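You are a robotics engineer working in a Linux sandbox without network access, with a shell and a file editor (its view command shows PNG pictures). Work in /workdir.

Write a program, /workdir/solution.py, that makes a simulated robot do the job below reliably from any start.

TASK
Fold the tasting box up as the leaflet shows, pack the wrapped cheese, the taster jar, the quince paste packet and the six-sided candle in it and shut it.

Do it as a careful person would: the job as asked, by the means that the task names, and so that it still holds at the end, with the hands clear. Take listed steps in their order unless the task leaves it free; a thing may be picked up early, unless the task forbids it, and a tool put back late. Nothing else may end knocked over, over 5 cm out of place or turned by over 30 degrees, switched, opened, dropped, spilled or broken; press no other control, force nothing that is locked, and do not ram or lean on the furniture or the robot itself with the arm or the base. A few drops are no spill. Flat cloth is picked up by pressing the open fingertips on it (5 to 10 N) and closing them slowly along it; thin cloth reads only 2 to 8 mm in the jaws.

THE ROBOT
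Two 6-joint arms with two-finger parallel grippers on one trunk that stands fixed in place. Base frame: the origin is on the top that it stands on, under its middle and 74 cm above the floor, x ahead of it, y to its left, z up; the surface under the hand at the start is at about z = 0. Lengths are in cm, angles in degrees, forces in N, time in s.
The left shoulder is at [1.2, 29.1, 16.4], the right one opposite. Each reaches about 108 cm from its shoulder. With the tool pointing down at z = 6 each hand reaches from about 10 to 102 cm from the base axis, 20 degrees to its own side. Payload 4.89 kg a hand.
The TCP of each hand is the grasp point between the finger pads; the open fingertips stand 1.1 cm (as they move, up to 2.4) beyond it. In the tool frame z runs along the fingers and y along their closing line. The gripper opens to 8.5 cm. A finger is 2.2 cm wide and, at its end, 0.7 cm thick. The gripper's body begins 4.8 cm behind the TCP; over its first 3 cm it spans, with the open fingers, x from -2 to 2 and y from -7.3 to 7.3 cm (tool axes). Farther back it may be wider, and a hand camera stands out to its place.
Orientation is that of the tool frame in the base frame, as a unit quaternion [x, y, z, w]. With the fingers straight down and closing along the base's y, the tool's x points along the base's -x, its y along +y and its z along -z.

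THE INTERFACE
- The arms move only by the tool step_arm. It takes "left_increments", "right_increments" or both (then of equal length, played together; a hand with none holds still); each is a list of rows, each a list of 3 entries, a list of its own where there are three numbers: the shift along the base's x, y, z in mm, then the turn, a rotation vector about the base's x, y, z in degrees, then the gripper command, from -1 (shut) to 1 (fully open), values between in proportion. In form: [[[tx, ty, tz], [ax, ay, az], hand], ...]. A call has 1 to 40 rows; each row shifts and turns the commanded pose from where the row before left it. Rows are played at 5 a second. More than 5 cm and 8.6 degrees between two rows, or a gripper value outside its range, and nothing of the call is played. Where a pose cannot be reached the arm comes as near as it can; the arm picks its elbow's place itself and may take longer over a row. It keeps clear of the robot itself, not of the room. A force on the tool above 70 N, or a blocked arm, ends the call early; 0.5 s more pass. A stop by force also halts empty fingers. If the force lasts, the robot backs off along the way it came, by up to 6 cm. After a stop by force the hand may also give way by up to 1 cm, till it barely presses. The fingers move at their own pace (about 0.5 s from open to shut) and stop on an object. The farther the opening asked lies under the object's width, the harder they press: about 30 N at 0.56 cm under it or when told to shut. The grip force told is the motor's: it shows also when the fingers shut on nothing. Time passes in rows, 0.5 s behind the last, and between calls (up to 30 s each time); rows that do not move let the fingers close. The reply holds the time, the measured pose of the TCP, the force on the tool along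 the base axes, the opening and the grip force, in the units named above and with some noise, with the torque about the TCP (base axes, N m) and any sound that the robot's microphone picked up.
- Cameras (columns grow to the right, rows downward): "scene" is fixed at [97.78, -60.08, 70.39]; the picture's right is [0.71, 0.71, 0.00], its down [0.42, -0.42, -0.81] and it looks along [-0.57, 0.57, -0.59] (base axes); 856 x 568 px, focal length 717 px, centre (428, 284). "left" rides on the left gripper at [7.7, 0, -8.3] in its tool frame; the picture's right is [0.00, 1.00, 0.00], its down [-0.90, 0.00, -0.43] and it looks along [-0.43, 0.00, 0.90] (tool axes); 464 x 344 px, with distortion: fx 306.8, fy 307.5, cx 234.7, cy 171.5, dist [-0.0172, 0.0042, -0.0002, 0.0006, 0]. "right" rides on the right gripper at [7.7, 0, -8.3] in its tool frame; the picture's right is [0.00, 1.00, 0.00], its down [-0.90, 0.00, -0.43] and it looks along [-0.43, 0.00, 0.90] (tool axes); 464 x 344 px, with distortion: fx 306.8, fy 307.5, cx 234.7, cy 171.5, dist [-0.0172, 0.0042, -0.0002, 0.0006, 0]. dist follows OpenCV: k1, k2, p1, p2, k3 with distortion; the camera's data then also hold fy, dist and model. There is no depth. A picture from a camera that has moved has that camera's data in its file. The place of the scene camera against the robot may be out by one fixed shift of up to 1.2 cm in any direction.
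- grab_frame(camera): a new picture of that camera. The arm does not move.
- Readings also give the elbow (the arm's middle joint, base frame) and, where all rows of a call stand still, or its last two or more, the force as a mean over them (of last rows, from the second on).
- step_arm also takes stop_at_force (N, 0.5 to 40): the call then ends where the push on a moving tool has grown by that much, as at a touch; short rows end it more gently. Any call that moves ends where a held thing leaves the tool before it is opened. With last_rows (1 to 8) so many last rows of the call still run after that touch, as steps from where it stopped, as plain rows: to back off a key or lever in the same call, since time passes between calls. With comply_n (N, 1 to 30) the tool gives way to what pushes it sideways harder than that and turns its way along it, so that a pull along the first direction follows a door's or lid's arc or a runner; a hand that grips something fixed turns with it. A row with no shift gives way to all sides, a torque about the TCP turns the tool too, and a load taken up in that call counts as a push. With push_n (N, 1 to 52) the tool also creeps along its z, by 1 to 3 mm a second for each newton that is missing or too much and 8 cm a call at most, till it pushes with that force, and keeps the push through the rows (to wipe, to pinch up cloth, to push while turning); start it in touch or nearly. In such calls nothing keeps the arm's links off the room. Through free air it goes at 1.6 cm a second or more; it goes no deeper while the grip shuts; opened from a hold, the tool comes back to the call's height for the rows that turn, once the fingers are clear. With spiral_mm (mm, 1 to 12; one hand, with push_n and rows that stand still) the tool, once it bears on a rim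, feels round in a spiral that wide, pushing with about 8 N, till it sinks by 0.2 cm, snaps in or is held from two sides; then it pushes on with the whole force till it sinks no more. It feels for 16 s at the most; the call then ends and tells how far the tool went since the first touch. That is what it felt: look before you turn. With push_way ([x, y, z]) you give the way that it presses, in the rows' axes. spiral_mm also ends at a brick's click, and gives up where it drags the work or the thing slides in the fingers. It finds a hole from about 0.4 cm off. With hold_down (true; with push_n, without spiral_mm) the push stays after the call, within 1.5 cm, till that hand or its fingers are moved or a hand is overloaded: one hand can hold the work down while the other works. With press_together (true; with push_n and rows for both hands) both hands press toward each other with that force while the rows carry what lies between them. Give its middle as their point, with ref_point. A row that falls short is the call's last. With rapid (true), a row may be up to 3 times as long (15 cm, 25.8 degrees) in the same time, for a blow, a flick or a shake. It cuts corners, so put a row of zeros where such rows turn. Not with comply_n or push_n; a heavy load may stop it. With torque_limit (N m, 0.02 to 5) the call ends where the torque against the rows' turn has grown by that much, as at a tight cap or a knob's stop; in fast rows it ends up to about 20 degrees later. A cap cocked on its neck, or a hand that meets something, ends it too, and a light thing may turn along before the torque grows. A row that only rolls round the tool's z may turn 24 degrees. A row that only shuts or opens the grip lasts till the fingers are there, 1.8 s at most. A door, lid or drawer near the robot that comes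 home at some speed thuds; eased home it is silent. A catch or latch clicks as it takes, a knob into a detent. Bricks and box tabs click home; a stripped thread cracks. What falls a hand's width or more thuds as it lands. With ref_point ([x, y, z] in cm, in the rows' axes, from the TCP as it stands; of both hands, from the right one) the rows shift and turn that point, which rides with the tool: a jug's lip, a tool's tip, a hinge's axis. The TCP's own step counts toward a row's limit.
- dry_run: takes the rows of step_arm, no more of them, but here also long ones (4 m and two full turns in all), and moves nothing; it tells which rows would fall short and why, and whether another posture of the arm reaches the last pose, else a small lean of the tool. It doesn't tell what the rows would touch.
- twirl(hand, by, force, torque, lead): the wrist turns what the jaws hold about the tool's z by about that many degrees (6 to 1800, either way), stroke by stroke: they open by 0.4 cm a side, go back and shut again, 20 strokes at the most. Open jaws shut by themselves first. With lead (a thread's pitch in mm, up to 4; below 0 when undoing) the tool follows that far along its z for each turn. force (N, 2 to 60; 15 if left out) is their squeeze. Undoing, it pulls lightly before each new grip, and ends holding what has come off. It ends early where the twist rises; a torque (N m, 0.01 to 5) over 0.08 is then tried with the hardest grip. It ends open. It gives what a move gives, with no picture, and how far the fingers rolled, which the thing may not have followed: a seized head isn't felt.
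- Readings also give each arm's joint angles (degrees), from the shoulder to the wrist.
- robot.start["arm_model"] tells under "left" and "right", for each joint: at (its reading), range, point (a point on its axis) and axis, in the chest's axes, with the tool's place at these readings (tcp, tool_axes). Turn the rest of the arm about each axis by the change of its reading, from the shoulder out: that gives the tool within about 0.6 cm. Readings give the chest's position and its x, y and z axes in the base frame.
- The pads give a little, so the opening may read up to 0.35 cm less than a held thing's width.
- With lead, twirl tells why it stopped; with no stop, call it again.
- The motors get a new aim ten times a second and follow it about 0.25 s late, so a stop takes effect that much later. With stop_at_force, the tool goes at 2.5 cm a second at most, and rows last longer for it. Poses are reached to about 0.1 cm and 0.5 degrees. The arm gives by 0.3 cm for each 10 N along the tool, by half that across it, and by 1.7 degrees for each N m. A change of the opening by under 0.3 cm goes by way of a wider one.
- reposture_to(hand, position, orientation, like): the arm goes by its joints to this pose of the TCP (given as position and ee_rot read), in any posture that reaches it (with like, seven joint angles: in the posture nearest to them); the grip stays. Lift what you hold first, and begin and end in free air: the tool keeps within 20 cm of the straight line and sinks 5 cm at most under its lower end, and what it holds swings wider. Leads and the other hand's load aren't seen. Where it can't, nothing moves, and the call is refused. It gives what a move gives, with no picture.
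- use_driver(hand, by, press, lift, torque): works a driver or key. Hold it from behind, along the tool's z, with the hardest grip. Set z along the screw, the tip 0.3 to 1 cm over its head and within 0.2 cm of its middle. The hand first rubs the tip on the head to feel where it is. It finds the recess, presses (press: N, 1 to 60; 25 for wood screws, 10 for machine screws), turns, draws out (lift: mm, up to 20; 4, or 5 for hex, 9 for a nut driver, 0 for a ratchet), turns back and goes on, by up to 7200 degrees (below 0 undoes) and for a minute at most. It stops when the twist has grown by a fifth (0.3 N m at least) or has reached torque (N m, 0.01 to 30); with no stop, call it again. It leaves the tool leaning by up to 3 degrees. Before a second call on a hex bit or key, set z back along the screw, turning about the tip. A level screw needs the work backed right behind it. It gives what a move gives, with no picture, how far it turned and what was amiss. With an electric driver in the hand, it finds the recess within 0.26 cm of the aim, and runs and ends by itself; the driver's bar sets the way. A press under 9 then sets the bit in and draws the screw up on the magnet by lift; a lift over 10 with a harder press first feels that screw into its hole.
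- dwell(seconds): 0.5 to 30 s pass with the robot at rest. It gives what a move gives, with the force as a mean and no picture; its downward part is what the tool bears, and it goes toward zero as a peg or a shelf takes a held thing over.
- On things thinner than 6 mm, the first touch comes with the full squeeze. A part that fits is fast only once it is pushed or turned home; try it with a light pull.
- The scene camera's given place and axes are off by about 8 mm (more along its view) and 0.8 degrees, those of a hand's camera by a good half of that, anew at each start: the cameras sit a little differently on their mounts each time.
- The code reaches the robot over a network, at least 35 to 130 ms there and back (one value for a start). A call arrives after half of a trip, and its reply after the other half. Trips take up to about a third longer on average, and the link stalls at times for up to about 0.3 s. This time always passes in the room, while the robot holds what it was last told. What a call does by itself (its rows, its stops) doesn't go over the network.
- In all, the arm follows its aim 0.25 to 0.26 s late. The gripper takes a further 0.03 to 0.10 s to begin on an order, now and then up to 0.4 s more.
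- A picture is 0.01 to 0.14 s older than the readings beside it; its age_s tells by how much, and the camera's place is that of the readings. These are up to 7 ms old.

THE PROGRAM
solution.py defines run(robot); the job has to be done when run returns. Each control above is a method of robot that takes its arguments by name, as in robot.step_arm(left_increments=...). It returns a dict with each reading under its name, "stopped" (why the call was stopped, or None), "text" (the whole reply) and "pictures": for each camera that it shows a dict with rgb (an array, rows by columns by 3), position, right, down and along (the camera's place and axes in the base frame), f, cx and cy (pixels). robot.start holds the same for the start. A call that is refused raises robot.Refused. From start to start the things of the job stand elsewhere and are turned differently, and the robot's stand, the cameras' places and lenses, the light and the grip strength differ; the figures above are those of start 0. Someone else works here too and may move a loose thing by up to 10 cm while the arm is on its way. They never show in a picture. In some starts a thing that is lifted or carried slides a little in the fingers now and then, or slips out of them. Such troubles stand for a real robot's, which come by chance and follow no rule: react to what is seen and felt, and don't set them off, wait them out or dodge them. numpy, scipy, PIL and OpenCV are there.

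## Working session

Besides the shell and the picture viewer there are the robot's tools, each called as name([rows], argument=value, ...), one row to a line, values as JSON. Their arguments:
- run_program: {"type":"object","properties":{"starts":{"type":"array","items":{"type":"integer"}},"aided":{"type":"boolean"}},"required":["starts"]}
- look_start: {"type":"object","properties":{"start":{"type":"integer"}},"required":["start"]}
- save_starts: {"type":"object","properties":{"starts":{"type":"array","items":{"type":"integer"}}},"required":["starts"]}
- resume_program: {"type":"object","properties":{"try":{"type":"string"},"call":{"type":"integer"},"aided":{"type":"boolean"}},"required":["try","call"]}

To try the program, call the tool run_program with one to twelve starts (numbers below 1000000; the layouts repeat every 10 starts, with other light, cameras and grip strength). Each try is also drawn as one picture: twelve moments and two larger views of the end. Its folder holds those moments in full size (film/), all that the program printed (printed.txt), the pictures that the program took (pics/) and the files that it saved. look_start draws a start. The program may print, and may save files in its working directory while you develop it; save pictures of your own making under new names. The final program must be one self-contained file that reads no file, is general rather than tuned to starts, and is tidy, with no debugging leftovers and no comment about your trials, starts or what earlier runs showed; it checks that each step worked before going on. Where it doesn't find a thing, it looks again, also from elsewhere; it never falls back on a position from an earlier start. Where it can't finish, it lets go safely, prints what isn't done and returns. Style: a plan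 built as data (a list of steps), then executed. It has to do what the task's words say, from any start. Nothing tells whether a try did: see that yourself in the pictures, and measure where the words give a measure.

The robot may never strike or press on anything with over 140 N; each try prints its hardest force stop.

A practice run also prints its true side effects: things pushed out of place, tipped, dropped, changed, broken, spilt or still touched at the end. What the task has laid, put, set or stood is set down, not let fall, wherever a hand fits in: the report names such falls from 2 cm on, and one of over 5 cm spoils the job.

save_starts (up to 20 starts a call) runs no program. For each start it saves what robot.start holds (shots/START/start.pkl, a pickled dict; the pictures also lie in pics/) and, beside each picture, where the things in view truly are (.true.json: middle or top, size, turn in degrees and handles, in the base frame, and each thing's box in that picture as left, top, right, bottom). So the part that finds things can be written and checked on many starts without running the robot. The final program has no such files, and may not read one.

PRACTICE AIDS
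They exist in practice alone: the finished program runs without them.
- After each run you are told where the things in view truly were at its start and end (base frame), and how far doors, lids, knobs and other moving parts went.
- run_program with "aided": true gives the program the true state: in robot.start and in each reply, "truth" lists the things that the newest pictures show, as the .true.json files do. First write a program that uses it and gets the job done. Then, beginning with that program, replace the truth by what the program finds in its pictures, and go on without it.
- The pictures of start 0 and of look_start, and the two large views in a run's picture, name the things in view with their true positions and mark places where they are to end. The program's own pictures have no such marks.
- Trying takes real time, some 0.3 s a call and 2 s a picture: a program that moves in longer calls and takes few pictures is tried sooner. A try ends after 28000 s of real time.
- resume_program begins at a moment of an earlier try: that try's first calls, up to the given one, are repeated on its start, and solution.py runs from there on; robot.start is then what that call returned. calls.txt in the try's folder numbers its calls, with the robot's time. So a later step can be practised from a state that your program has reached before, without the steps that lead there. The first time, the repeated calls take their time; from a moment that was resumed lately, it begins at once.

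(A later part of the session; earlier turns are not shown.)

```bash
cd /workdir && wc -l src/*.py dev/*.py && cat src/f_*.py
```

```text
   203 src/a_geometry.py
    93 src/b_motion.py
   112 src/c_box.py
   328 src/d_sight.py
   264 src/e_room.py
   370 src/f_steps.py
   437 src/g_job.py
     9 dev/brief.py
    12 dev/d1.py
    21 dev/e1.py
    27 dev/e10.py
    29 dev/e11.py
     7 dev/e12.py
    14 dev/e13.py
    16 dev/e14.py
    28 dev/e15.py
    18 dev/e16.py
    26 dev/e17.py
     6 dev/e18.py
     2 dev/e19.py
    23 dev/e2.py
    13 dev/e20.py
    14 dev/e21.py
    11 dev/e22.py
    10 dev/e23.py
    16 dev/e24.py
    11 dev/e25.py
    16 dev/e26.py
    16 dev/e27.py
    16 dev/e28.py
    42 dev/e3.py
    28 dev/e4.py
    26 dev/e5.py
    42 dev/e6.py
    31 dev/e7.py
    21 dev/e8.py
    32 dev/e9.py
     8 dev/ed.py
    26 dev/feas.py
    70 dev/feas2.py
    77 dev/feas3.py
    52 dev/geo.py
    17 dev/hv.py
    32 dev/k1.py
    22 dev/k2.py
    36 dev/k3.py
    15 dev/kin.py
    29 dev/lay.py
    10 dev/mk.py
    26 dev/mock0.py
    76 dev/mock1.py
    11 dev/mont.py
    29 dev/mos.py
    87 dev/ops.py
    18 dev/ov.py
    38 dev/rec.py
     9 dev/rect.py
    32 dev/s1.py
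     9 dev/t1.py
    21 dev/t2.py
    14 dev/t3.py
    16 dev/t4.py
    14 dev/t5.py
    16 dev/t6.py
    11 dev/t7.py
    21 dev/top.py
    27 dev/vt.py
    17 dev/why.py
   102 dev/wrap.py
   131 dev/xlib.py
  3509 total


# ---------------------------------------------------------------- the steps, in the box's frame

class Crease:
    """Hand poses at a crease: u runs outward from it, z up and s along it."""

    def __init__(self, at, out, along=(0, 0)):
        self.at, self.out, self.along = (np.array([*v, 0.]) for v in (at, out, along))

    def pose(self, u, z, s, lean, inner, camera, w):
        across = self.out * cosd(lean) - UP * sind(lean)
        return tip_pose(self.at + u * self.out + z * UP + s * self.along + inner * across,
                        -UP * cosd(lean) - self.out * sind(lean), camera, w)

    def edgewise(self, u, z, lean, camera):
        """Shut fingers with the tip of their narrow inner side at u, z."""
        return self.pose(u, z, 0, lean, FINGER / 2, camera * self.out, 0.)

    def astride(self, u, z, w, lean=0., s=0.):
        """Fingers that open across the crease, with the tip of the inner pad at u, z, s."""
        return self.pose(u, z, s, lean, w / 2, self.along, w)


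def shape(poses):
    return np.array([hand_balls(pose.p, pose.R[:, 0], pose.R[:, 2], pose.w) for pose in poses])


def leaving_room(helps, way, states=(), least=1.5):
    """Those ways of a second hand that keep clear of the first hand's way, the table and the box in some states."""
    B, radii = np.array([shape(some) for some in helps]), RADII[HAND]
    slabs = [slab for angles in states for slab in box_slabs(NOWHERE, angles)]
    fits = ((gap(B[:, :, None], radii, shape(way), radii).min((1, 2)) > least)
            & ((np.minimum(slab_gap(B, slabs), B[..., 2]) - radii)[..., ~FINGERS[HAND]].min((1, 2)) > .3))
    return [some for some, fit in zip(helps, fits) if fit]


def helpers(tips, way, states, leans=(12, 30), least=1.5):
    """The ways in which a second hand can have its fingertips on one of some points."""
    hows = product(leans, tips, range(0, 360, 45), range(0, 360, 90))
    return leaving_room([[leaning(tip, lean, *how)] for lean, tip, *how in hows], way, states, least)


class Step:
    """A piece of work on the box, as a rule by one hand while the other holds the box down."""
    leaves = {}             # the angles that it leaves panels at
    passes = ()             # other angles on the way there
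    accepts = {}            # the ranges that those must then lie in
    rests = [(x, y, 0) for x in (-5, 5) for y in (-6, 9)]       # points that must lie on the table

    def prepare(self, before):
        self.before, self.after = before, {**before, **self.leaves}
        self.states = [before, *({**before, **angles} for angles in self.passes), self.after]
        corners = [panel_corners(angles) for angles in self.states]
        self.sweep = Footprint(self.states, [name for name in PANELS if np.ptp([c[name] for c in corners], axis=0).max() > 1])
        self.footprint = Footprint(self.states)
        self.tall = [slab for angles in self.states for slab in box_slabs(NOWHERE, angles) if slab[0][2] > 6]
        self.options = list(self.variants())

    def do(self, job, choice):
        job.take_up(self, choice)
        self.start(job, choice)
        self.work(job, choice.hand, choice.how, choice)
        job.room.angles = dict(self.after)
        job.let_go(choice.hand, other(choice.hand))

    def start(self, job, choice):
        job.hold_down(other(choice.hand), choice.helps[0][0])
        job.locate(self.accepts)

    def done(self, room):
        return all(low <= room.angles.get(name, 0) <= high for name, (low, high) in self.accepts.items())


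class Fold(Step):
    """Lifts a panel by its edge and folds it far over, so that it springs back to where it belongs."""

    def __init__(self, panel, at, length, top, dwell, rest, holds):
        self.name, self.panel = f'fold up the {panel}', panel
        self.crease, self.length = Crease(at, PANELS[panel].out), length
        self.top, self.dwell, self.holds = top, dwell, holds
        self.leaves, self.passes, self.accepts = {panel: rest}, [{panel: top - 4}], {panel: (rest - 12, rest + 20)}
        if PANELS[panel].parent == 'lid':
            self.rests = [(x, y, 0) for x in (-5, 5) for y in (3, 29)]
        else:
            self.leaves.update({name: -40 for name in PANELS if PANELS[name].parent == panel})

    def behind(self, r, angle, camera):
        """The fingertips on the panel's outer face, r from the crease."""
        lean = np.interp(angle, [30, 60, 100, 150], [0, 12, 12, 0])
        off = np.interp(angle, [0, 70], [0, CARD / 2])
        return self.crease.edgewise(r * cosd(angle) + off * sind(angle), r * sind(angle) + off * (1 - cosd(angle)), lean, camera)

    def variants(self):
        for camera in (1, -1):
            way = [self.crease.edgewise(self.length + 1.2, z, 0, camera) for z in (8, 0)]
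            way += [self.behind(self.length - 1.1, angle, camera) for angle in (60, self.top)]
            yield Variant(camera, [Part(way, helpers(self.holds, way, self.states, (12, 27, 42)))])

    def work(self, job, hand, camera, choice):
        L, inner = self.length, self.length - 1.1

        def beside(z):
            return self.crease.edgewise(L + .7, z, 0, camera)

        job.go(hand, beside(8), beside(.7))
        floor = job.feel_table(hand, beside(0))
        r = L - .4
        if job.room.angles.get(self.panel, 0) < 20:
            r = L - job.bear_on(hand, self.crease.edgewise(L, floor, 0, camera), -self.crease.out, 14.5)
            job.go(hand, *(self.behind(r, angle, camera) for angle in steps(3, 27, 3)))
            job.go(hand, beside(r * sind(27)), beside(.5), beside(floor))
            r += .1
        job.go(hand, self.crease.edgewise(r, floor, 0, camera), speed=.5, still=2)
        job.go(hand, *(self.behind(np.interp(angle, [30, 70], [r, inner]), angle, camera)
                       for angle in [*steps(3, 30, 3), *steps(34, self.top, 5)]), still=3)
        aim = self.top
        for _ in range(self.dwell):
            tip = job.tip(hand) - self.crease.at
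            aim += self.top - 2 - np.degrees(np.arctan2(tip[2] - CARD / 2, tip @ self.crease.out - FINGER / 2))
            job.go(hand, self.behind(inner, aim, camera), still=3)
        job.go(hand, *(self.behind(inner, angle, camera) for angle in steps(self.top, 50, 10)),
               self.crease.edgewise(L, 8, 0, camera))


class TuckEar(Step):
    """Sweeps an ear far into the box, low down, so that its soft side wall does not give way."""

    def __init__(self, side, end):
        self.panel = f'{SIDE_NAME[side]} {END_NAME[end]} ear'
        self.name, self.side, self.end = f'tuck in the {self.panel}', side, end
        self.crease = Crease((side * SIDE_X, end * EAR_Y), (side, 0), (0, end))
        self.leaves, self.passes, self.accepts = {self.panel: 85}, [{self.panel: 20}], {self.panel: (60, 120)}

    def behind(self, angle, camera, up=0.):
        off = FINGER / 2 * abs(cosd(angle)) + .7 * abs(sind(angle)) + CARD / 2
        u, s = off * cosd(angle) - 4.3 * sind(angle), off * sind(angle) + 4.3 * cosd(angle)
        return self.crease.pose(u, 1.3 + up, s, np.interp(angle, [45, 135], [14, -8]), 0, camera * self.crease.out, 0.)

    def variants(self):
        for camera in (1, -1):
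            way = [self.behind(-65, camera, 7)] + [self.behind(angle, camera) for angle in (-65, 0, 80, 152)]
            yield Variant(camera, [Part(way, helpers([(-3 * self.side, -3 * self.end, CARD)], way, self.states))])

    def work(self, job, hand, camera, choice):
        job.go(hand, self.behind(-65, camera, 7), self.behind(-65, camera))
        job.go(hand, *(self.behind(angle, camera) for angle in steps(-55, 154, 8)), still=8)
        job.go(hand, *(self.behind(angle, camera) for angle in steps(140, 65, 15)), self.behind(65, camera, 7))


class Raise(Step):
    """Takes a chain of panels by its side edge and turns it about its first crease."""

    def __init__(self, panel, r, edge, load, turns, rest, hold):
        self.name, self.panel, self.r, self.edge, self.load = f'raise the {panel}', panel, r, edge, load
        self.turns, self.hold = turns, hold
        self.leaves, self.passes = {panel: rest}, [{panel: 45}, {panel: max(turns)}]
        self.accepts = {panel: (rest - 16, 60)}

    def at(self, angle, side, camera, out=0., up=0.):
        panel = PANELS[self.panel]
        tip = [side * (self.edge + FINGER / 2 + out), panel.at[1] + panel.out[1] * self.r * cosd(angle), self.r * sind(angle) + up]
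        return tip_pose(tip, -UP, camera * X)

    def variants(self):
        for how in product((RIGHT, LEFT), (1, -1)):
            way = [self.at(0, *how, 1, 8)] + [self.at(angle, *how, 1) for angle in (0, 45, max(self.turns))]
            yield Variant(how, [Part(way, helpers([self.hold], way, self.states))])

    def work(self, job, hand, how, choice):
        first = max(0, job.room.angles.get(self.panel, 0) - 4)
        job.go(hand, self.at(first, *how, .7, 8), self.at(first, *how, .7, .7))
        floor = 0 if first > 2 else job.feel_table(hand, self.at(0, *how, .7))
        depth = job.bear_on(hand, self.at(first * (first > 2), *how, 0, floor), -how[0] * X, self.load + 1)
        for first, last in zip([first + 1, *self.turns], self.turns):
            job.go(hand, *(self.at(angle, *how, -depth) for angle in steps(first, last, 35 / self.r)), still=3,
                   push_n=self.load, push_way=list(turn(job.room.place[2]) @ X * -how[0]))
            if last > 45 and abs(job.tip(hand)[0]) < self.edge - 1:
                raise Trouble(f'the {self.panel} slipped off the fingers')
        job.arms.back_off(hand, turn(job.room.place[2]) @ X * 2 * how[0])
        job.go(hand, self.at(last, *how, 1.5, 5))


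class RollFront(Step):
    """Rolls the inner wall over the ears and down; the other hand then presses its tabs home."""
    name = 'roll the inner wall over and click its tabs home'
    leaves = {'front wall': 90, 'wall top': 90, 'inner wall': 90, 'right side': 89, 'left side': 89,
              'right front ear': 90, 'left front ear': 90}
    accepts = {'front wall': (80, 100)}

    @staticmethod
    def way(camera):
        crease = Crease((2.5 * camera, FRONT_Y), (0, -1), (camera, 0))
        way = [crease.astride(12.5, 9, 4, 25), crease.astride(11.5, 5, 4, 25)]
        way += [crease.astride(8.7 * cosd(angle) + .7 * sind(angle), 8.7 * sind(angle), 4, 25) for angle in steps(35, 90, 5)]
        for angle in steps(5, 180, 5):
            u = np.interp(angle, [0, 90, 180], [0, -.2, -.62]) - 3.4 * sind(angle) + CARD / 2 * cosd(angle)
            z = 5.45 + 3.4 * cosd(angle) + CARD / 2 * sind(angle)
            lean = np.interp(angle, [90, 135, 170], [25, 10, 0])
            outer = .17 + np.interp(angle, [75, 105], [.7, 0])
            way.append(crease.astride(u, z, 4 if angle < 60 else max(1, (outer - u) / cosd(lean)), lean))
        return way

    def variants(self):
        for camera in (1, -1):
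            way = self.way(camera)
            key, tops = [way[i] for i in (0, 1, 13, 31, -1)], [(-x * camera, -9.35, 5.8) for x in (6, 7.5)]
            yield Variant(camera, [Part(key, helpers([(0, 3, CARD)], key, self.states)),
                                   Part(way[-1:], helpers(tops, way[-1:], [self.after], (15, 30, 45), .5))])

    def work(self, job, hand, camera, choice):
        way, second, top = self.way(camera), other(hand), choice.helps[1][0]
        job.go(hand, *way[:14])
        job.go(hand, *way[14:], still=3)
        job.room.angles = dict(self.after)
        job.let_go(second)
        job.bring({second: placed(job.room.place, moved(top, 3 * UP))}, stay=hand)
        job.go(second, moved(top, 1.3 * UP))
        job.arms.heard.clear()
        job.arms.touch(second, -2 * UP, 5)
        for force in (10, 18, 28, 40):
            job.arms.press(second, -UP, force)
        clicks = job.arms.heard.count('click')
        job.arms.back_off(second, 4 * UP)
        job.go(hand, moved(way[-1], w=4), still=2)
        job.go(hand, moved(way[-1], 7 * UP, 4))
        if clicks < 2:
            print(f'heard {clicks} of two tabs click')


class Pack(Step):
    """Sets a thing down in a quarter of the tray, with the fingers across that quarter's diagonal."""

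    def __init__(self, thing, side, end):
        self.name, self.thing = f'pack the {thing}', thing
        self.slots = [np.array([3.7 * side, 3.7 * end, -45 * side * end + spin]) for spin in (0, 180)]

    def variants(self):
        for slot in self.slots:
            grip = placed(slot, grasp(self.thing))
            yield Variant(slot, [Part([moved(grip, 10 * UP), grip], None)])

    def do(self, job, choice):
        job.pack(self)

    def done(self, room):
        return self.thing in room.packed


def lid_point(wall, lid, a, n=0., x=0.):
    """The point a along the lid from its hinge and n off its outer face."""
    both = wall + lid
    return np.array([x, BACK_Y + WALL * cosd(wall) + a * cosd(both) + n * sind(both),
                     CARD / 2 + WALL * sind(wall) + a * sind(both) - n * cosd(both)])


class LiftLid(Step):
    """Pinches a wing and lifts the lid by it till the back wall stands."""
    name = 'lift the lid'
    leaves, passes, accepts = {'back wall': 44}, [{'back wall': 88}], {'back wall': (28, 70)}

    @staticmethod
    def at(angle, side, camera, w=0., back=0.):
        pose = leaning(lid_point(angle, 0, 11, -1.8, side * WING_X), 40 - .9 * angle, 90, camera)
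        return moved(pose, -back * pose.R[:, 2], w)

    def variants(self):
        for how in product((RIGHT, LEFT), (0, 180)):
            way = [self.at(5, *how, 3, 8)] + [self.at(angle, *how) for angle in (0, 45, 88)] + [self.at(45, *how, 3, 6)]
            yield Variant(how, [Part(way, None)])

    def start(self, job, choice):
        pass

    def work(self, job, hand, how, choice):
        first = max(0, job.room.angles['back wall'] + job.room.angles.get('lid', 0) * .7)
        job.go(hand, self.at(first, *how, 3, 8), self.at(first, *how, 3))
        job.pinch(hand, 'the wing')
        job.go(hand, *(self.at(angle, *how) for angle in [*steps(first, 88, 5), *steps(83, 45, 5)]))
        job.go(hand, self.at(45, *how, 3), still=2)
        job.go(hand, self.at(45, *how, 3, 6))


class BendLid(Step):
    """Pushes the lid forward from behind to break in its hinge; the other hand keeps the box from sliding."""
    name = 'bend the lid forward'
    leaves, accepts = {'back wall': 46, 'lid': 27}, {'lid': (12, 60)}
    passes = [{'back wall': 90}, {'back wall': 90, 'lid': 55}]
    PATH = np.array([(22, 0, 3), (35, 5, 1), (60, 7, 1), (89, 10, .9), (89, 55, .9)])        # back wall, lid, off the lid

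    def at(self, t, azimuth, roll):
        wall, lid, off = (np.interp(t, range(5), column) for column in self.PATH.T)
        return leaning(lid_point(wall, lid, 16.5, off), np.interp(wall + lid, [40, 100, 140], [50, 35, 20]), azimuth, roll)

    def variants(self):
        for how in product((90, 55, 125), range(0, 360, 90)):
            way = [moved(self.at(0, *how), 4 * Y + 4 * UP)] + [self.at(t, *how) for t in (0, 2, 3, 4)]
            yield Variant(how, [Part(way, helpers([(0, -11.3, 2.5)], way, self.states[2:3], (20, 35)))])

    def start(self, job, choice):
        job.go(other(choice.hand), moved(choice.helps[0][0], 8 * UP - Y), moved(choice.helps[0][0], -Y), choice.helps[0][0])

    def work(self, job, hand, how, choice):
        job.go(hand, choice.ways[0][0], *(self.at(t, *how) for t in steps(0, 4, .1)), still=2)
        job.go(hand, *(self.at(t, *how) for t in steps(4, 1.5, .2)), moved(self.at(1.5, *how), 4 * Y + 2 * UP))
        job.go(other(hand), moved(choice.helps[0][0], -2 * Y), moved(choice.helps[0][0], 6 * UP - 2 * Y))


class Shut(Step):
    """One open hand brings back wall and lid home as a corner; the other tucks the flap in behind the front wall."""
    name = 'shut the box'
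    leaves = {'back wall': 90, 'lid': 91, 'flap': 88, 'right back ear': 90, 'left back ear': 90}
    passes, accepts = [{'back wall': 90, 'lid': 45}], {'back wall': (82, 98), 'lid': (84, 99)}
    MEET = [(-11.5, 12.5), (-9.8, 10.5), (-8.3, 9.5), (-7.4, 9.3)]                      # the tucking fingertips' y, z
    TUCK = [(72, -7.6, 8.3), (76, -7.9, 7.3), (79, -8.2, 6.8), (81, -8.4, 6.6)]         # the lid's angle and y, z

    @staticmethod
    def corner(lid, camera, swing, back=-.1):
        """One fingertip on the upright back wall and the other on the lid."""
        leans = np.arange(0, 80, .1)
        lean = leans[np.abs((OPEN * sind(leans) - 1.8) * sind(lid) - (OPEN * cosd(leans) - .25) * cosd(lid)).argmin()]
        along = -UP * cosd(lean) - Y * sind(lean)
        tip = np.array([0, 9.9 + back - OPEN / 2 * cosd(lean), 3.8 + OPEN / 2 * sind(lean)])
        return tip_pose(tip - FINGER / 2 * sind(abs(swing)) * along, along * cosd(swing) + X * sind(swing),
                        camera * (X * cosd(swing) - along * sind(swing)), OPEN)

    def variants(self):
        spots = [(-16, 13), (-16, 13), self.MEET[-1], self.TUCK[-1][1:]]
        tucks = [[leaning((0, y, z), 55, *how) for y, z in spots] for how in product((270, 240, 300), (90, 270))]
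        for swing, camera in product((0, -30, 30), (1, -1)):
            way = [self.corner(40, camera, swing, 13)] + [self.corner(lid, camera, swing) for lid in (40, 68, 81)]
            yield Variant((camera, swing), [Part(way, leaving_room(tucks, way, least=0))])

    def start(self, job, choice):
        job.go(other(choice.hand), choice.helps[0][0])

    def work(self, job, hand, how, choice):
        second, waiting = other(hand), choice.helps[0][0]

        def tuck(y, z):
            return placed(job.room.place, moved(waiting, (y + 16) * Y + (z - 13) * UP))

        job.go(hand, self.corner(40, *how, 13))
        job.go(hand, *(self.corner(lid, *how) for lid in (40, 50, 60, 68)), speed=1, still=2)
        job.arms.go(second, *(tuck(y, z) for y, z in self.MEET), speed=.7, still=2)
        for lid, y, z in self.TUCK:
            job.arms.play({hand: [placed(job.room.place, self.corner(lid, *how))], second: [tuck(y, z)]}, speed=.4, still=2)
        job.arms.go(second, tuck(-16, 10))
        for lid in (85, 88, 91, 93):
            job.go(hand, self.corner(lid, *how), speed=.4, still=3)
            if job.force(hand)[2] > 8 and lid < 91:
                job.go(hand, self.corner(60, *how), self.corner(40, *how), self.corner(40, *how, 13), speed=1.5)
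                raise Trouble('the flap or a wing did not go in')
        job.go(hand, moved(self.corner(93, *how), 2 * Y + 6 * UP), speed=1)


PLAN = [
    *(Fold(f'{SIDE_NAME[side]} side', (side * SIDE_X, 0), 5.36, 163, 3, 91, [(-x * side, y, CARD) for x in (4, 2) for y in (-3.5, 3.5)])
      for side in (RIGHT, LEFT)),
    TuckEar(RIGHT, FRONT), TuckEar(LEFT, FRONT),
    Raise('front wall', r=9.5, edge=8.69, load=9, turns=[85], rest=45, hold=(0, 3, CARD)),
    RollFront(),
    TuckEar(RIGHT, BACK), TuckEar(LEFT, BACK),
    Raise('back wall', r=19, edge=13.25, load=6, turns=[88, 1], rest=6, hold=(0, -1, CARD)),
    *(Fold(f'{SIDE_NAME[side]} wing', (side * WING_X, 25), 4.55, 167, 1, 90, [(-x * side, y, CARD) for x in (3.5, 1.5) for y in (21, 28)])
      for side in (RIGHT, LEFT)),
    Fold('flap', (0, FLAP_Y), 4.44, 107, 0, 56, [(0, 21, CARD)]),
    Pack('cheese', RIGHT, FRONT), Pack('jar', RIGHT, BACK), Pack('quince paste', LEFT, BACK), Pack('candle', LEFT, FRONT),
    LiftLid(), BendLid(), Shut(),
]
```

```bash
cd /workdir && cat src/g_*.py && cat dev/wrap.py
```

```text
# ---------------------------------------------------------------- doing the job

CAMERAS = (*HANDS, 'scene')
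SPREADS = {'base': 4, 'back wall': 10, 'lid': 8, 'flap': 8}        # how far resting angles may be off; others: 3
DRAG = .68                                                         # the blank follows a fingertip on it by this share


class Job:
    """The robot at work: looking, getting about, and what the steps have in common."""

    def __init__(self, robot):
        self.robot, self.arms, self.room = robot, Arms(robot), Room()
        self.fixes = {camera: np.zeros(6) for camera in CAMERAS}
        self.in_touch = set()

    # ---- getting about

    def balls_of(self, hand):
        return arm_balls(hand, [self.arms.pose(hand)])[0]

    def clear_at(self, hand, poses, second=None):
        """How clear an arm would be at some poses of all that is known, and of the second arm's balls."""
        B, clear = self.room.clear_at(hand, poses, self.room.slabs(self.room.things, box=True))
        return clear if second is None else np.fmin(clear, apart(B, second))

    def travel(self, hand, goal):
        """Takes a hand to a pose through free air; tells whether there was a way."""
        for _ in range(3):
            start = self.arms.pose(hand)
            if np.linalg.norm(start.p - goal.p) < .4 and np.linalg.norm(start.R - goal.R) < .03:
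                break
            for room in (2.2, 1., .2):
                path = self.room.route(hand, start, goal, self.balls_of(other(hand)), max(start.w, goal.w), room)
                if path is not None:
                    break
            else:
                return False
            q = np.vstack([np.linspace(a, b, 2 + int(np.abs(b - a).max() / 6))[1:] for a, b in zip(path, path[1:])])
            with suppress(OutOfReach):
                self.arms.go(hand, *(Pose(p, R, goal.w) for p, R in zip(*tool_at(hand, q))), speed=4.5, still=2)
            self.arms.settle(hand)
        if self.arms.aim[hand].w != goal.w:
            self.arms.shift(hand, 0, goal.w, still=2)
        return np.linalg.norm(self.arms.pose(hand).p - goal.p) < .4

    def make_way(self, hand, poses):
        """Moves an arm aside, if need be, so that the other hand can go to some poses."""
        q = np.array([joints(other(hand), pose.p, pose.R) for pose in (self.arms.pose(other(hand)), *poses)])
        q = q[np.isfinite(q).all(1)]
        q = np.vstack([q[:1], *(np.linspace(a, b, 6)[1:] for a, b in zip(q, q[1:]))])
        wanted = balls(other(hand), q, np.full(len(q), OPEN))
        if apart(wanted, self.balls_of(hand)).min() > 4:
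            return
        now = joints(hand, *self.arms.pose(hand)[:2])
        q = np.array([(a, b, c, b + c, 90, now[5]) for a in range(-90, 31, 15) for b in (-45, -30, -15, 0, 15) for c in (70, 90, 110, 125)])
        B, clear = self.room.clearance(hand, q, np.full(len(q), OPEN), self.room.slabs(box=True))
        between = apart(B[:, None], wanted).min(1)
        cost = np.linalg.norm((q - now)[:, :3], axis=1) - 8 * np.minimum(between, 14) + 999 * ((clear < 3) | (B[:, -1, 2] < 22))
        if not any(self.travel(hand, Pose(*tool_at(hand, q[i]), self.arms.aim[hand].w)) for i in np.argsort(cost)[:4]):
            raise Trouble(f'the {hand} arm cannot make way')

    def bring(self, goals, stay=None):
        """Takes hands to poses in free air; an arm that is in the way moves aside, unless it has to stay."""
        left = dict(goals)
        for _ in range(3):
            for hand in [*left, *left]:
                if hand in left and self.travel(hand, left[hand]):
                    del left[hand]
            if not left:
                return
            hand = next(iter(left))
            if other(hand) == stay:
                break
            self.make_way(other(hand), [moved(left[hand], 8 * UP), left[hand]])
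            left = {hand: goals[hand], **goals}
        raise Trouble('there is no way for the arms')

    def above(self, hand, pose, heights, second=None):
        """A pose raised by the first of some heights at which it is well clear."""
        poses = [moved(pose, height * UP) for height in heights]
        return poses[np.minimum(self.clear_at(hand, poses, second), 2.4).argmax()]

    def go(self, hand, *way, **options):
        """Moves along poses of the box's frame."""
        return self.arms.go(hand, *(placed(self.room.place, pose) for pose in way), **options)

    def tip(self, hand):
        pose = self.arms.pose(hand)
        return take(self.room.place, pose.p + tip_length(pose.w) * pose.R[:, 2])

    def force(self, hand):
        return self.arms.force(hand) @ turn(self.room.place[2])

    def let_go(self, *hands):
        """Lifts hands off the box, and on to where their cameras overlook it."""
        for hand in hands:
            if hand in self.in_touch:
                self.arms.back_off(hand, 7 * UP)
                self.in_touch.remove(hand)
            self.arms.settle(hand)
            self.travel(hand, self.above(hand, self.arms.aim[hand], (10, 6, 3, 0), self.balls_of(other(hand))))

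    def retreat(self):
        """After trouble: opens the fingers a little and draws them back along themselves."""
        for hand in HANDS:
            pose = self.arms.pose(hand)
            if hand not in self.in_touch and pose.p[2] < 22:
                self.arms.settle(hand)
                self.arms.shift(hand, 0, min(OPEN, pose.w + 1.5) if self.arms.last[hand + '_grasp_force'] > 5 and pose.w > .15 else None)
                self.arms.back_off(hand, -6 * pose.R[:, 2])
        self.let_go(*HANDS)

    # ---- looking

    def look(self, *cameras):
        poses = {hand: self.arms.pose(hand) for hand in HANDS}
        return [View(camera, self.robot.grab_frame(camera=camera)['pictures'][camera], poses, self.fixes) for camera in cameras]

    def look_at(self, hand, point, azimuth, height=31):
        """A view of a point by a hand's camera, as near as can be from the side of an azimuth."""
        hows = np.array(list(product((0, 20, 35), range(-180, 180, 20), range(-120, 121, 20))))
        poses = [leaning(point + height * UP + 11 * heading(azimuth + side) + height * sind(lean) * heading(azimuth + towards),
                         lean, azimuth + towards, side - towards, OPEN) for lean, towards, side in hows]
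        cost = 3 * hows[:, 0] + np.abs(hows[:, 2]) + 999 * (self.clear_at(hand, poses) < 3)
        if cost.min() > 999:
            return []
        self.make_way(other(hand), [poses[cost.argmin()]])
        self.bring({hand: poses[cost.argmin()]})
        return self.look(hand)

    def look_round(self, azimuths):
        """Views from high up, with the hands turned to each of some azimuths."""
        views = []
        for azimuth in azimuths:
            self.bring({hand: Pose(np.array([34, 27, 45]) * MIRROR[hand], tool(-UP, -heading(azimuth) * MIRROR[hand]), OPEN)
                        for hand in HANDS})
            views += self.look(*HANDS)
        return views + self.look('scene')

    def search(self, views, pattern, cell, yaws, near=None, within=13):
        """The score and place of a pattern, near a place or anywhere on the table."""
        middle, half = (near[:2], within) if near is not None else (self.room.table[0][:2], np.abs(turn(self.room.table[0][2])[:2, :2]) @ self.room.table[1])
        area = np.column_stack([middle - half, middle + half]).ravel()
        return match(views, pattern, area, cell, yaws, lambda spots: self.room.inside(spots) > -1)

    def find_leaflet(self, views):
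        score, place = self.search(views, leaflet_pattern(), 1, range(0, 360, 4))
        if score > .3:
            self.room.leaflet = self.search(views, leaflet_pattern(), .5, place[2] + np.arange(-6, 7), place, 3)[1]
        return score > .3

    def find_thing(self, name, views, near=None):
        """Looks for a thing away from the other ones; tells whether it was found."""
        thing, room = THINGS[name], self.room
        others = room.thing_circles(set(room.things) - {name})
        pattern = thing_pattern(thing, .25)
        middle, half = (near[:2], 13) if near is not None else (room.table[0][:2], np.abs(turn(room.table[0][2])[:2, :2]) @ room.table[1])

        def allowed(spots):
            return (room.inside(spots) > 0) & (np.linalg.norm(spots[..., None, :] - others[:, :2], axis=-1) > 4).all(-1)

        area = np.column_stack([middle - half, middle + half]).ravel()
        score, place = match(views, pattern, area, .5, np.arange(0, thing.period, 15), allowed)
        area = np.column_stack([place[:2] - 1, place[:2] + 1]).ravel()
        score, place = match(views, thing_pattern(thing, .1), area, .1, place[2] + np.arange(-12, 13, 3) * (thing.period > 15))
        if score > .25:
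            room.things[name] = place
        return score > .25

    def survey(self):
        """Finds the table and all on it, and sets the cameras' mounts right by the blank's outline."""
        room = self.room
        views = self.look('scene')
        self.arms.play({hand: [self.above(hand, moved(self.arms.aim[hand], -self.arms.aim[hand].p[2] * UP), (45, 40, 35))] for hand in HANDS})
        for azimuths in ((90, 20, -50, -125, -175), (-150, -90, -15, 55, 120)):
            views += self.look_round(azimuths)
            room.set_table(*find_table(views))
            score, place = self.search(views, box_pattern({}), 1, range(-180, 180, 4))
            if score < .5:
                continue
            room.place = fit_box(views, place, {}, {}, (2, 1, .5, .3), CAMERAS).place
            if all([self.find_leaflet(views)] + [self.find_thing(name, views) for name in ('candle', 'cheese', 'quince paste', 'jar')]):
                break
        if room.place is None:
            raise Trouble('the box was not found')
        for hand, (y, side) in product(HANDS, ((-8, 80), (22, -80))):
            point = put(room.place, y * Y)
            home = SHOULDER * MIRROR[hand] - point
            views += self.look_at(hand, point, np.degrees(np.arctan2(home[1], home[0])) + side)
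        room.place = fit_box(views, room.place, {}, {}, (1, .5, .3, .3), CAMERAS).place

    def measure(self, views, unsure):
        """Fits the box's place and angles to some views; tells whether they show enough of it."""
        room = self.room
        loose = {name: SPREADS.get(name, 3) for name in [*room.angles, *unsure, *['base'] * ('back wall' in room.angles)]}
        place, angles = search_box(views, room.inside, room.place, room.angles, loose, unsure)
        fit = fit_box(views, place, angles, loose)
        if fit.share < .25 or fit.count < 30 or max(fit.doubt['x'], fit.doubt['y'], fit.doubt['yaw'] / 4) > .15:
            return False
        room.place, room.angles = fit.place, fit.angles
        return True

    def locate(self, unsure=()):
        """Finds the box's place and angles anew; hands that are free look from elsewhere if need be."""
        views = self.look(*CAMERAS)
        for hand, azimuth in [(None, 0), *product([hand for hand in HANDS if not self.in_touch], (90, 270))]:
            views += self.look_at(hand, put(self.room.place, 5 * Y), azimuth) if hand else []
            if self.measure(views, list(unsure)):
                return
        raise Trouble('the box cannot be seen well enough')

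    # ---- what the steps have in common

    def take_up(self, step, choice):
        """Brings the hands near to where a step begins and finds the box from there."""
        place, hand, second = self.room.place, choice.hand, other(choice.hand)
        way = [placed(place, pose) for pose in choice.ways[0]]
        goals = {}
        if choice.helps[0]:
            seat = placed(place, choice.helps[0][0])
            goals[second] = self.above(second, seat, (8, 6, 4) if seat.p[2] < 9 else (0, 3))
            near = np.vstack(arm_balls(second, [seat, goals[second]]))
        else:
            self.make_way(second, way)
            near = np.vstack([self.balls_of(second)] * 2)
        poses = [moved(way[0], height * UP) for height in (12, 8, 4, 0)]
        clear = np.minimum(*(self.clear_at(hand, poses, some) for some in np.split(near, 2)))
        goals[hand] = poses[np.minimum(clear, 2.4).argmax()]
        self.bring(goals)
        self.locate(step.accepts)
        if np.abs((self.room.place - place) * [1, 1, .4]).max() > 1.5:
            raise Trouble('the box has moved')
        self.bring(goals)

    def hold_down(self, hand, seat):
        self.go(hand, moved(seat, 1.4 * UP))
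        if not self.arms.touch(hand, -2.5 * UP):
            raise Trouble('the holding hand felt no card')
        self.in_touch.add(hand)
        self.arms.press(hand, -UP, 48, hold_down=True, comply_n=2)

    def feel_table(self, hand, pose):
        """The height to ask of fingertips, now just over a pose, so that they brush the table."""
        self.arms.touch(hand, placed(self.room.place, moved(pose, -.4 * UP)).p - self.arms.aim[hand].p)
        z = self.tip(hand)[2]
        floor = z - .06 if z > -.15 else .02
        self.go(hand, moved(pose, floor * UP))
        return floor

    def bear_on(self, hand, pose, inward, load):
        """Presses fingers on the card's edge, which a pose just touches; gives how far past it they aim."""
        depth = load / 35
        for _ in range(7):
            self.go(hand, moved(pose, depth * inward), speed=.4, still=3)
            lack = load + self.force(hand) @ inward
            if -.17 * load < lack < .1 * load:
                return depth
            depth += min(.3, (lack + .5) / 30)
        raise Trouble("the fingers did not get a purchase on the card's edge")

    def pinch(self, hand, what):
        self.arms.shift(hand, 0, 0, still=4)
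        if not .1 < self.arms.width(hand) < .8:
            raise Trouble(f'the fingers missed {what}')

    # ---- moving the box and the things

    def stroke(self, goal):
        """Slides the box towards a goal: by a side wall, or by a fingertip on it while it is flat."""
        room = self.room
        walls = [side for side in (RIGHT, LEFT) if room.angles.get(f'{SIDE_NAME[side]} side', 0) > 70]
        move = goal - room.place
        if walls:
            grips = [leaning((side * 9.3, y, 3.4), lean, *how, 2.4) for lean in (0, 20, 38) for side in walls
                     for y in (0, -5, 5) for how in product((90, 270), (0, 180))]
        else:
            grips = [leaning((0, y, CARD), lean, *how) for lean in (5, 22, 40) for y in (0, 5)
                     for how in product(range(0, 360, 45), range(0, 360, 90))]
            move = move * [1, 1, 0] * min(1 / DRAG, 14 / np.linalg.norm(move[:2]))
        hand, grip, part = room.best_stroke(grips, move)
        self.make_way(other(hand), [placed(room.place + t * part * move, moved(grip, up * UP)) for t in (0, .5, 1) for up in (0, 12)])
        self.bring({hand: self.above(hand, placed(room.place, grip), (14, 10, 7))})
        self.locate()
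        self.bring({hand: placed(room.place, moved(grip, 7 * UP))})
        way = [placed(room.place + t * move, grip) for t in steps(0, part, .02)]
        if walls:
            self.go(hand, grip)
            self.pinch(hand, 'the side wall')
            self.arms.go(hand, *(moved(pose, w=0) for pose in way[::2] + way[-1:]), speed=1, still=2)
            self.arms.shift(hand, 0, grip.w, still=2)
            room.place = room.place + part * move
        else:
            self.go(hand, moved(grip, 1.4 * UP))
            self.arms.touch(hand, -2.5 * UP)
            self.arms.press(hand, -UP, 12)
            self.arms.shift(hand, part * move, speed=.8, push_n=12, push_way=[0, 0, -1])
            room.place = room.place + DRAG * part * move
        self.in_touch.add(hand)
        self.let_go(hand)
        self.locate()

    def slide(self, goal):
        room = self.room
        for name, near in zip(list(room.things), room.slide_gaps(goal[None], room.thing_circles(room.things))[0] < 1.5):
            if near:
                self.park(name, goal)
        for _ in range(7):
            left = (goal - room.place) * [1, 1, .4 if room.angles else 0]
            if np.abs(left).max() < .8:
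                break
            self.stroke(goal)

    def carry(self, name, goals, floor, leans):
        """Takes a thing to one of some goals; tells whether a hand could reach both."""
        room, arms, period = self.room, self.arms, THINGS[name].period
        for _ in range(4):
            found = room.best_carry(name, goals, leans)
            if not found:
                return False
            hand, grip, start, goal = found
            self.make_way(other(hand), [placed(place, moved(grip, up * UP)) for place in (start, goal) for up in (14, 0, 8)])
            self.bring({hand: self.above(hand, placed(start, moved(grip, w=OPEN)), (15, 12, 10))})
            if not self.find_thing(name, self.look(hand), start):
                self.seek(name)
            elif np.linalg.norm((room.things[name] - start)[:2]) < 1.5:
                break
        else:
            raise Trouble(f'the {name} does not stay put')
        start = np.array([*room.things[name][:2], start[2] + (room.things[name][2] - start[2] + period / 2) % period - period / 2])
        wide, tight = moved(grip, w=min(OPEN, grip.w + 2)), moved(grip, w=grip.w - 1)
        arms.go(hand, placed(start, moved(wide, 4 * UP)))
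        if arms.go(hand, placed(start, wide), speed=.5, stop_at_force=6):
            raise Trouble(f'the fingers came down on something by the {name}')
        arms.go(hand, placed(start, tight), still=4)
        del room.things[name]
        try:
            self.check_held(hand, name, grip.w)
            arms.shift(hand, 8 * UP)
            self.check_held(hand, name, grip.w)
            arrived = self.travel(hand, placed(goal, moved(tight, 8 * UP)))
            self.check_held(hand, name, grip.w)
            start, floor = (goal, floor) if arrived else (start, 0)
            arms.go(hand, placed(start, moved(tight, (floor + 1.5) * UP)))
            arms.touch(hand, -2.2 * UP)
            self.check_held(hand, name, grip.w)
            arms.shift(hand, 0, grip.w + 1, still=3)
            arms.back_off(hand, 8 * UP)
        finally:
            room.things[name] = start
        return arrived

    def check_held(self, hand, name, width):
        if abs(self.arms.width(hand) - width) > .75:
            raise Trouble(f'the {name} is not in the fingers')

    def seek(self, name):
        """Looks for a thing that is not where it was, from farther and farther off."""
        room = self.room
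        near = room.things.get(name)
        if near is not None:
            hand = HANDS[int(near[1] < 0)]
            if self.find_thing(name, self.look_at(hand, near * [1, 1, 0], 180, 36) + self.look('scene'), near):
                return
        if not self.find_thing(name, self.look_round((90, 20, -50, -125))):
            raise Trouble(f'the {name} was not found')

    def park(self, name, goal, hands=HANDS):
        """Sets a thing down out of the box's way, where an upright hand can take it again."""
        goals = self.room.free_places(name, goal, hands)
        if not len(goals) or not self.carry(name, goals, 0, (0, 20, 35)):
            raise Trouble(f'the {name} cannot be moved to a better place')

    def pack(self, step):
        room, name = self.room, step.thing
        if name not in room.things:
            self.seek(name)
        goals = np.array([[*put(room.place, slot * [1, 1, 0])[:2], room.place[2] + slot[2]] for slot in step.slots])
        if not self.carry(name, goals, CARD, [0]):
            self.park(name, room.place, [hand for hand in HANDS if room.clear_at(hand, [placed(goal, grasp(name)) for goal in goals], room.slabs())[1].max() > TIGHT])
            if not self.carry(name, goals, CARD, [0]):
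                raise Trouble(f'no hand can pack the {name}')
        del room.things[name]
        room.packed.add(name)
        self.let_go(min(HANDS, key=lambda hand: self.arms.pose(hand).p[2]))

    def arrange(self, coming, tried):
        """The way to do the next step; the box is slid and things are put aside if they have to be."""
        room, step, slides = self.room, coming[0], 0
        for _ in range(8):
            loose = [name for name in room.things if name != getattr(step, 'thing', None)]
            choice, bare = room.choose(step, loose, tried), room.choose(step, [])
            if not slides and (not bare or bare.score < ROOMY) or not bare and slides < 3:
                slides += 1
                goal = room.better_place(coming, steps(-60, 60, 7.5)) if room.angles else room.better_place(coming[:1], [0])
                if goal is not None:
                    self.slide(goal)
            elif choice:
                return choice
            elif bare and loose:
                self.park(min(loose, key=lambda name: (room.choose(step, [name]) or (0,))[0]), room.place)
        raise Trouble('there is no room for it')

    def do(self, coming):
        """Does the first of the coming steps and checks it; tells whether it came off in a few tries."""
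        step, tried = coming[0], []
        for _ in range(4):
            try:
                tried.append(self.arrange(coming, tried))
                step.do(self, tried[-1])
                self.locate(step.accepts)
                if step.done(self.room):
                    return True
                print(f'{step.name}: it did not stay')
            except Trouble as trouble:
                print(f'{step.name}: {trouble}')
                self.retreat()
                self.locate(step.accepts)
        return False


def run(robot):
    angles = {}
    for step in PLAN:
        step.prepare(angles)
        angles = step.after
    job, coming = Job(robot), list(PLAN)
    try:
        job.survey()
        while coming and job.do(coming):
            del coming[0]
    except (Trouble, robot.Refused) as trouble:
        print(trouble)
    if coming:
        job.retreat()
        print('Not done: ' + '; '.join(step.name for step in coming))


# ================================================================ DEV WRAPPER
import pickle, time, traceback, inspect
np.set_printoptions(precision=2, suppress=True, linewidth=200)
TN = {'cheese': 'wrapped cheese', 'jar': 'taster jar', 'quince paste': 'quince paste packet', 'candle': 'six-sided candle'}
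PN = {n: 'tasting box ' + n.replace('wing', 'lid wing').replace('flap', 'lid flap') for n in PANELS if n != 'base'}
AB = {n: ''.join(w[0] for w in n.split()) if ' ' in n else n for n in PANELS}
def fl(v, d=1): return '(' + ','.join(f'{x:.{d}f}' for x in v) + ')'
class Spy:
    def __init__(s, robot, n=0):
        s.r, s.start, s.Refused, s.n, s.grabs, s.T, s.job, s.old = robot, robot.start, robot.Refused, n, 0, {}, None, {}
        s.f = open('log.txt', 'w'); s.clock = robot.start.get('clock', 0); s.eat(robot.start)
    def log(s, *a): print(*a, file=s.f, flush=True)
    def eat(s, r):
        s.clock = r.get('clock', s.clock)
        for o in r.get('truth') or []: s.T[o['name']] = dict(o, n=s.n)
    def angles(s, age=1e9): return {n: s.T[t]['now'] for n, t in PN.items() if t in s.T and 'now' in s.T[t] and s.n - s.T[t]['n'] <= age}
    def place(s):
        b = s.T.get('tasting box')
        if not b: return None
        A, B = [(0, 0)], [b['centre'][:2]]
        for n, at in (('front wall', (0, FRONT_Y)), ('back wall', (0, BACK_Y)), ('right side', (SIDE_X, 0)), ('left side', (-SIDE_X, 0))):
            if PN[n] in s.T and s.T[PN[n]]['n'] == b['n'] and 'pivot' in s.T[PN[n]]: A.append(at); B.append(s.T[PN[n]]['pivot'][:2])
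        if len(A) < 3: return np.array([*b['centre'][:2], b['yaw']])
        A, B = np.array(A) @ [1, 1j], np.array(B) @ [1, 1j]; z = ((B - B.mean()) * np.conj(A - A.mean())).sum(); z /= abs(z); c = B.mean() - z * A.mean()
        return np.array([c.real, c.imag, np.degrees(np.angle(z))])
    def grab_frame(s, **k):
        r = s.r.grab_frame(**k); s.n += 1; s.grabs += 1; s.eat(r); return r
    def step_arm(s, **k):
        r = s.r.step_arm(**k); s.n += 1; s.eat(r); P = s.place(); P = np.zeros(3) if P is None else P
        who = [f'{f.function}' for f in inspect.stack(0)[1:8] if f.function not in ('play', 'go', 'shift', 'run', 'do', '<genexpr>')][:2]
        t = f'{s.n} {s.clock:.0f}s {"<".join(who)}'
        for h in HANDS:
            R = Rotation.from_quat(r[h + '_ee_rot']).as_matrix(); w = max(0, r[h + '_grip_width']); F = np.array(r[h + '_ft_force']) @ turn(P[2])
            if h + '_increments' in k: t += f' {h[0].upper()}{len(k[h + "_increments"])} tip{fl(take(P, np.array(r[h + "_position"]) + tip_length(w) * R[:, 2]), 2)} w{w:.2f} F{fl(F, 0)}'
            elif np.abs(F).max() > 3: t += f' {h[0]}F{fl(F, 0)}'
        now = {n: round(a) for n, a in s.angles().items()}; now['at'] = fl(P); now['tilt'] = s.T.get('tasting box', {}).get('tilt')
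        for n, tn in {**TN, 'leaflet': 'leaflet'}.items():
            if tn in s.T: now[n] = fl([*s.T[tn]['centre'], s.T[tn]['yaw']]) + (f'tilt{s.T[tn]["tilt"]}' if s.T[tn].get('tilt') else '')
        t += ' | ' + ' '.join(f'{AB.get(n, n)}={a}' for n, a in now.items() if s.old.get(n, 0) != a); s.old = now
        s.log(t, ('STOP ' + r['stopped'][:110]) if r['stopped'] else '', ' '.join(re.findall(r'heard: (.*)', r['text']) + re.findall(r'row \d+: [^;]*; short by [^;)]*', r['text'])))
        return r
class Dev(Job):
    records = []
    def look(s, *cameras):
        first = s.robot.grabs; views = Job.look(s, *cameras)
        for i, v in enumerate(views): v.tag = (first + i, v.camera, {h: tuple(s.arms.pose(h)) for h in HANDS})
        return views
    def state(s): 
        r = s.room
        return dict(n=s.robot.n, table=r.table, fence=r.fence, leaflet=r.leaflet, place=r.place, angles=dict(r.angles), things=dict(r.things), packed=set(r.packed), fixes=dict(s.fixes))
    def record(s, kind, views, **k):
        s.records.append(dict(kind=kind, views=[v.tag for v in views], state=s.state(), T=dict(s.robot.T), true=(s.robot.place(), s.robot.angles()), **k))
        pickle.dump(s.records, open('records.pkl', 'wb'))
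    def measure(s, views, unsure):
        s.record('measure', views, unsure=list(unsure)); t = time.process_time(); ok = Job.measure(s, views, unsure); S, r = s.robot, s.room
        P, A = S.place(), S.angles()
        if P is None: S.log('   SEE', ok, fl(r.place, 2), {AB[n]: round(a) for n, a in r.angles.items()}); return ok
        e = r.place - P; e[2] = wrap(e[2]); bad = {n: r.angles[n] - A[n] for n in r.angles if n in A and abs(r.angles[n] - A[n]) > 4}
        S.log(f'   SEE#{len(s.records) - 1}', ok, 'err', fl(e, 2), ' '.join(f'{AB[n]}:{r.angles[n]:.0f}/{A[n]:.0f}' for n in bad), f'base {r.angles.get("base", 0):.0f} cpu {time.process_time() - t:.1f}')
        if HELP and (not ok or np.abs(e * [1, 1, .3]).max() > .25 or any(abs(b) > 8 and n in unsure for n, b in bad.items())):
            S.log('   HELPED'); r.place = r.place - e; r.angles.update({n: A[n] for n in [*r.angles, *unsure] if n in A}); return True
        return ok
    def find_thing(s, name, views, near=None):
        s.record('thing', views, name=name, near=near); ok = Job.find_thing(s, name, views, near); o = s.robot.T.get(TN[name])
        if o:
            P = np.array([*o['centre'][:2], o['yaw'] + 90 * (name == 'quince paste')]); p = THINGS[name].period; e = s.room.things.get(name, P + 99) - P; e[2] = (e[2] + p / 2) % p - p / 2
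            s.robot.log(f'   THING#{len(s.records) - 1}', name, ok, 'err', fl(e, 2))
            if HELP and np.abs(e * [1, 1, .04 * (p > 15)]).max() > .5: s.robot.log('   HELPED'); s.room.things[name] = P; return True
        return ok
    def find_leaflet(s, views):
        s.record('leaflet', views); ok = Job.find_leaflet(s, views); L = s.room.leaflet
        s.robot.log('   LEAFLET', ok, L is not None and fl(L)); return ok
    def arrange(s, coming, tried):
        s.tries += 1
        if s.tries > 2: raise KeyboardInterrupt
        t = time.process_time(); c = Job.arrange(s, coming, tried); s.robot.log(f'   CHOICE {c.hand} {c.how} {c.score:.1f} cpu {time.process_time() - t:.0f}'); return c
    def retreat(s):
        s.robot.log('   RETREAT', traceback.format_exc().strip().splitlines()[-1]); s.troubles = getattr(s, 'troubles', 0) + 1
        if s.troubles > TROUBLES: raise KeyboardInterrupt
        Job.retreat(s)
    def do(s, coming):
        i = len(PLAN) - len(coming); s.robot.log(f'== {i} {coming[0].name} at call {s.robot.n}'); s.record('step', [], i=i)
        if i >= UPTO: raise KeyboardInterrupt
        s.tries = 0; return Job.do(s, coming)
    def survey(s):
        if not STATE: return Job.survey(s)
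        for k, v in STATE.items():
            if k in vars(s.room): setattr(s.room, k, v)
        s.fixes.update(STATE['fixes'])
PlainJob, plain_run = Job, run
def run(robot):
    S = Spy(robot, STATE['n'] if STATE else 0); angles = {}
    for step in PLAN: step.prepare(angles); angles = step.after
    job, coming = Dev(S), PLAN[FIRST:]
    try:
        job.survey()
        while coming and job.do(coming): del coming[0]
    except KeyboardInterrupt: pass
    except Exception: S.log(traceback.format_exc()); print('EXC')
    S.log('LEFT', len(coming)); print('left', len(coming), 'clock', S.clock)
```

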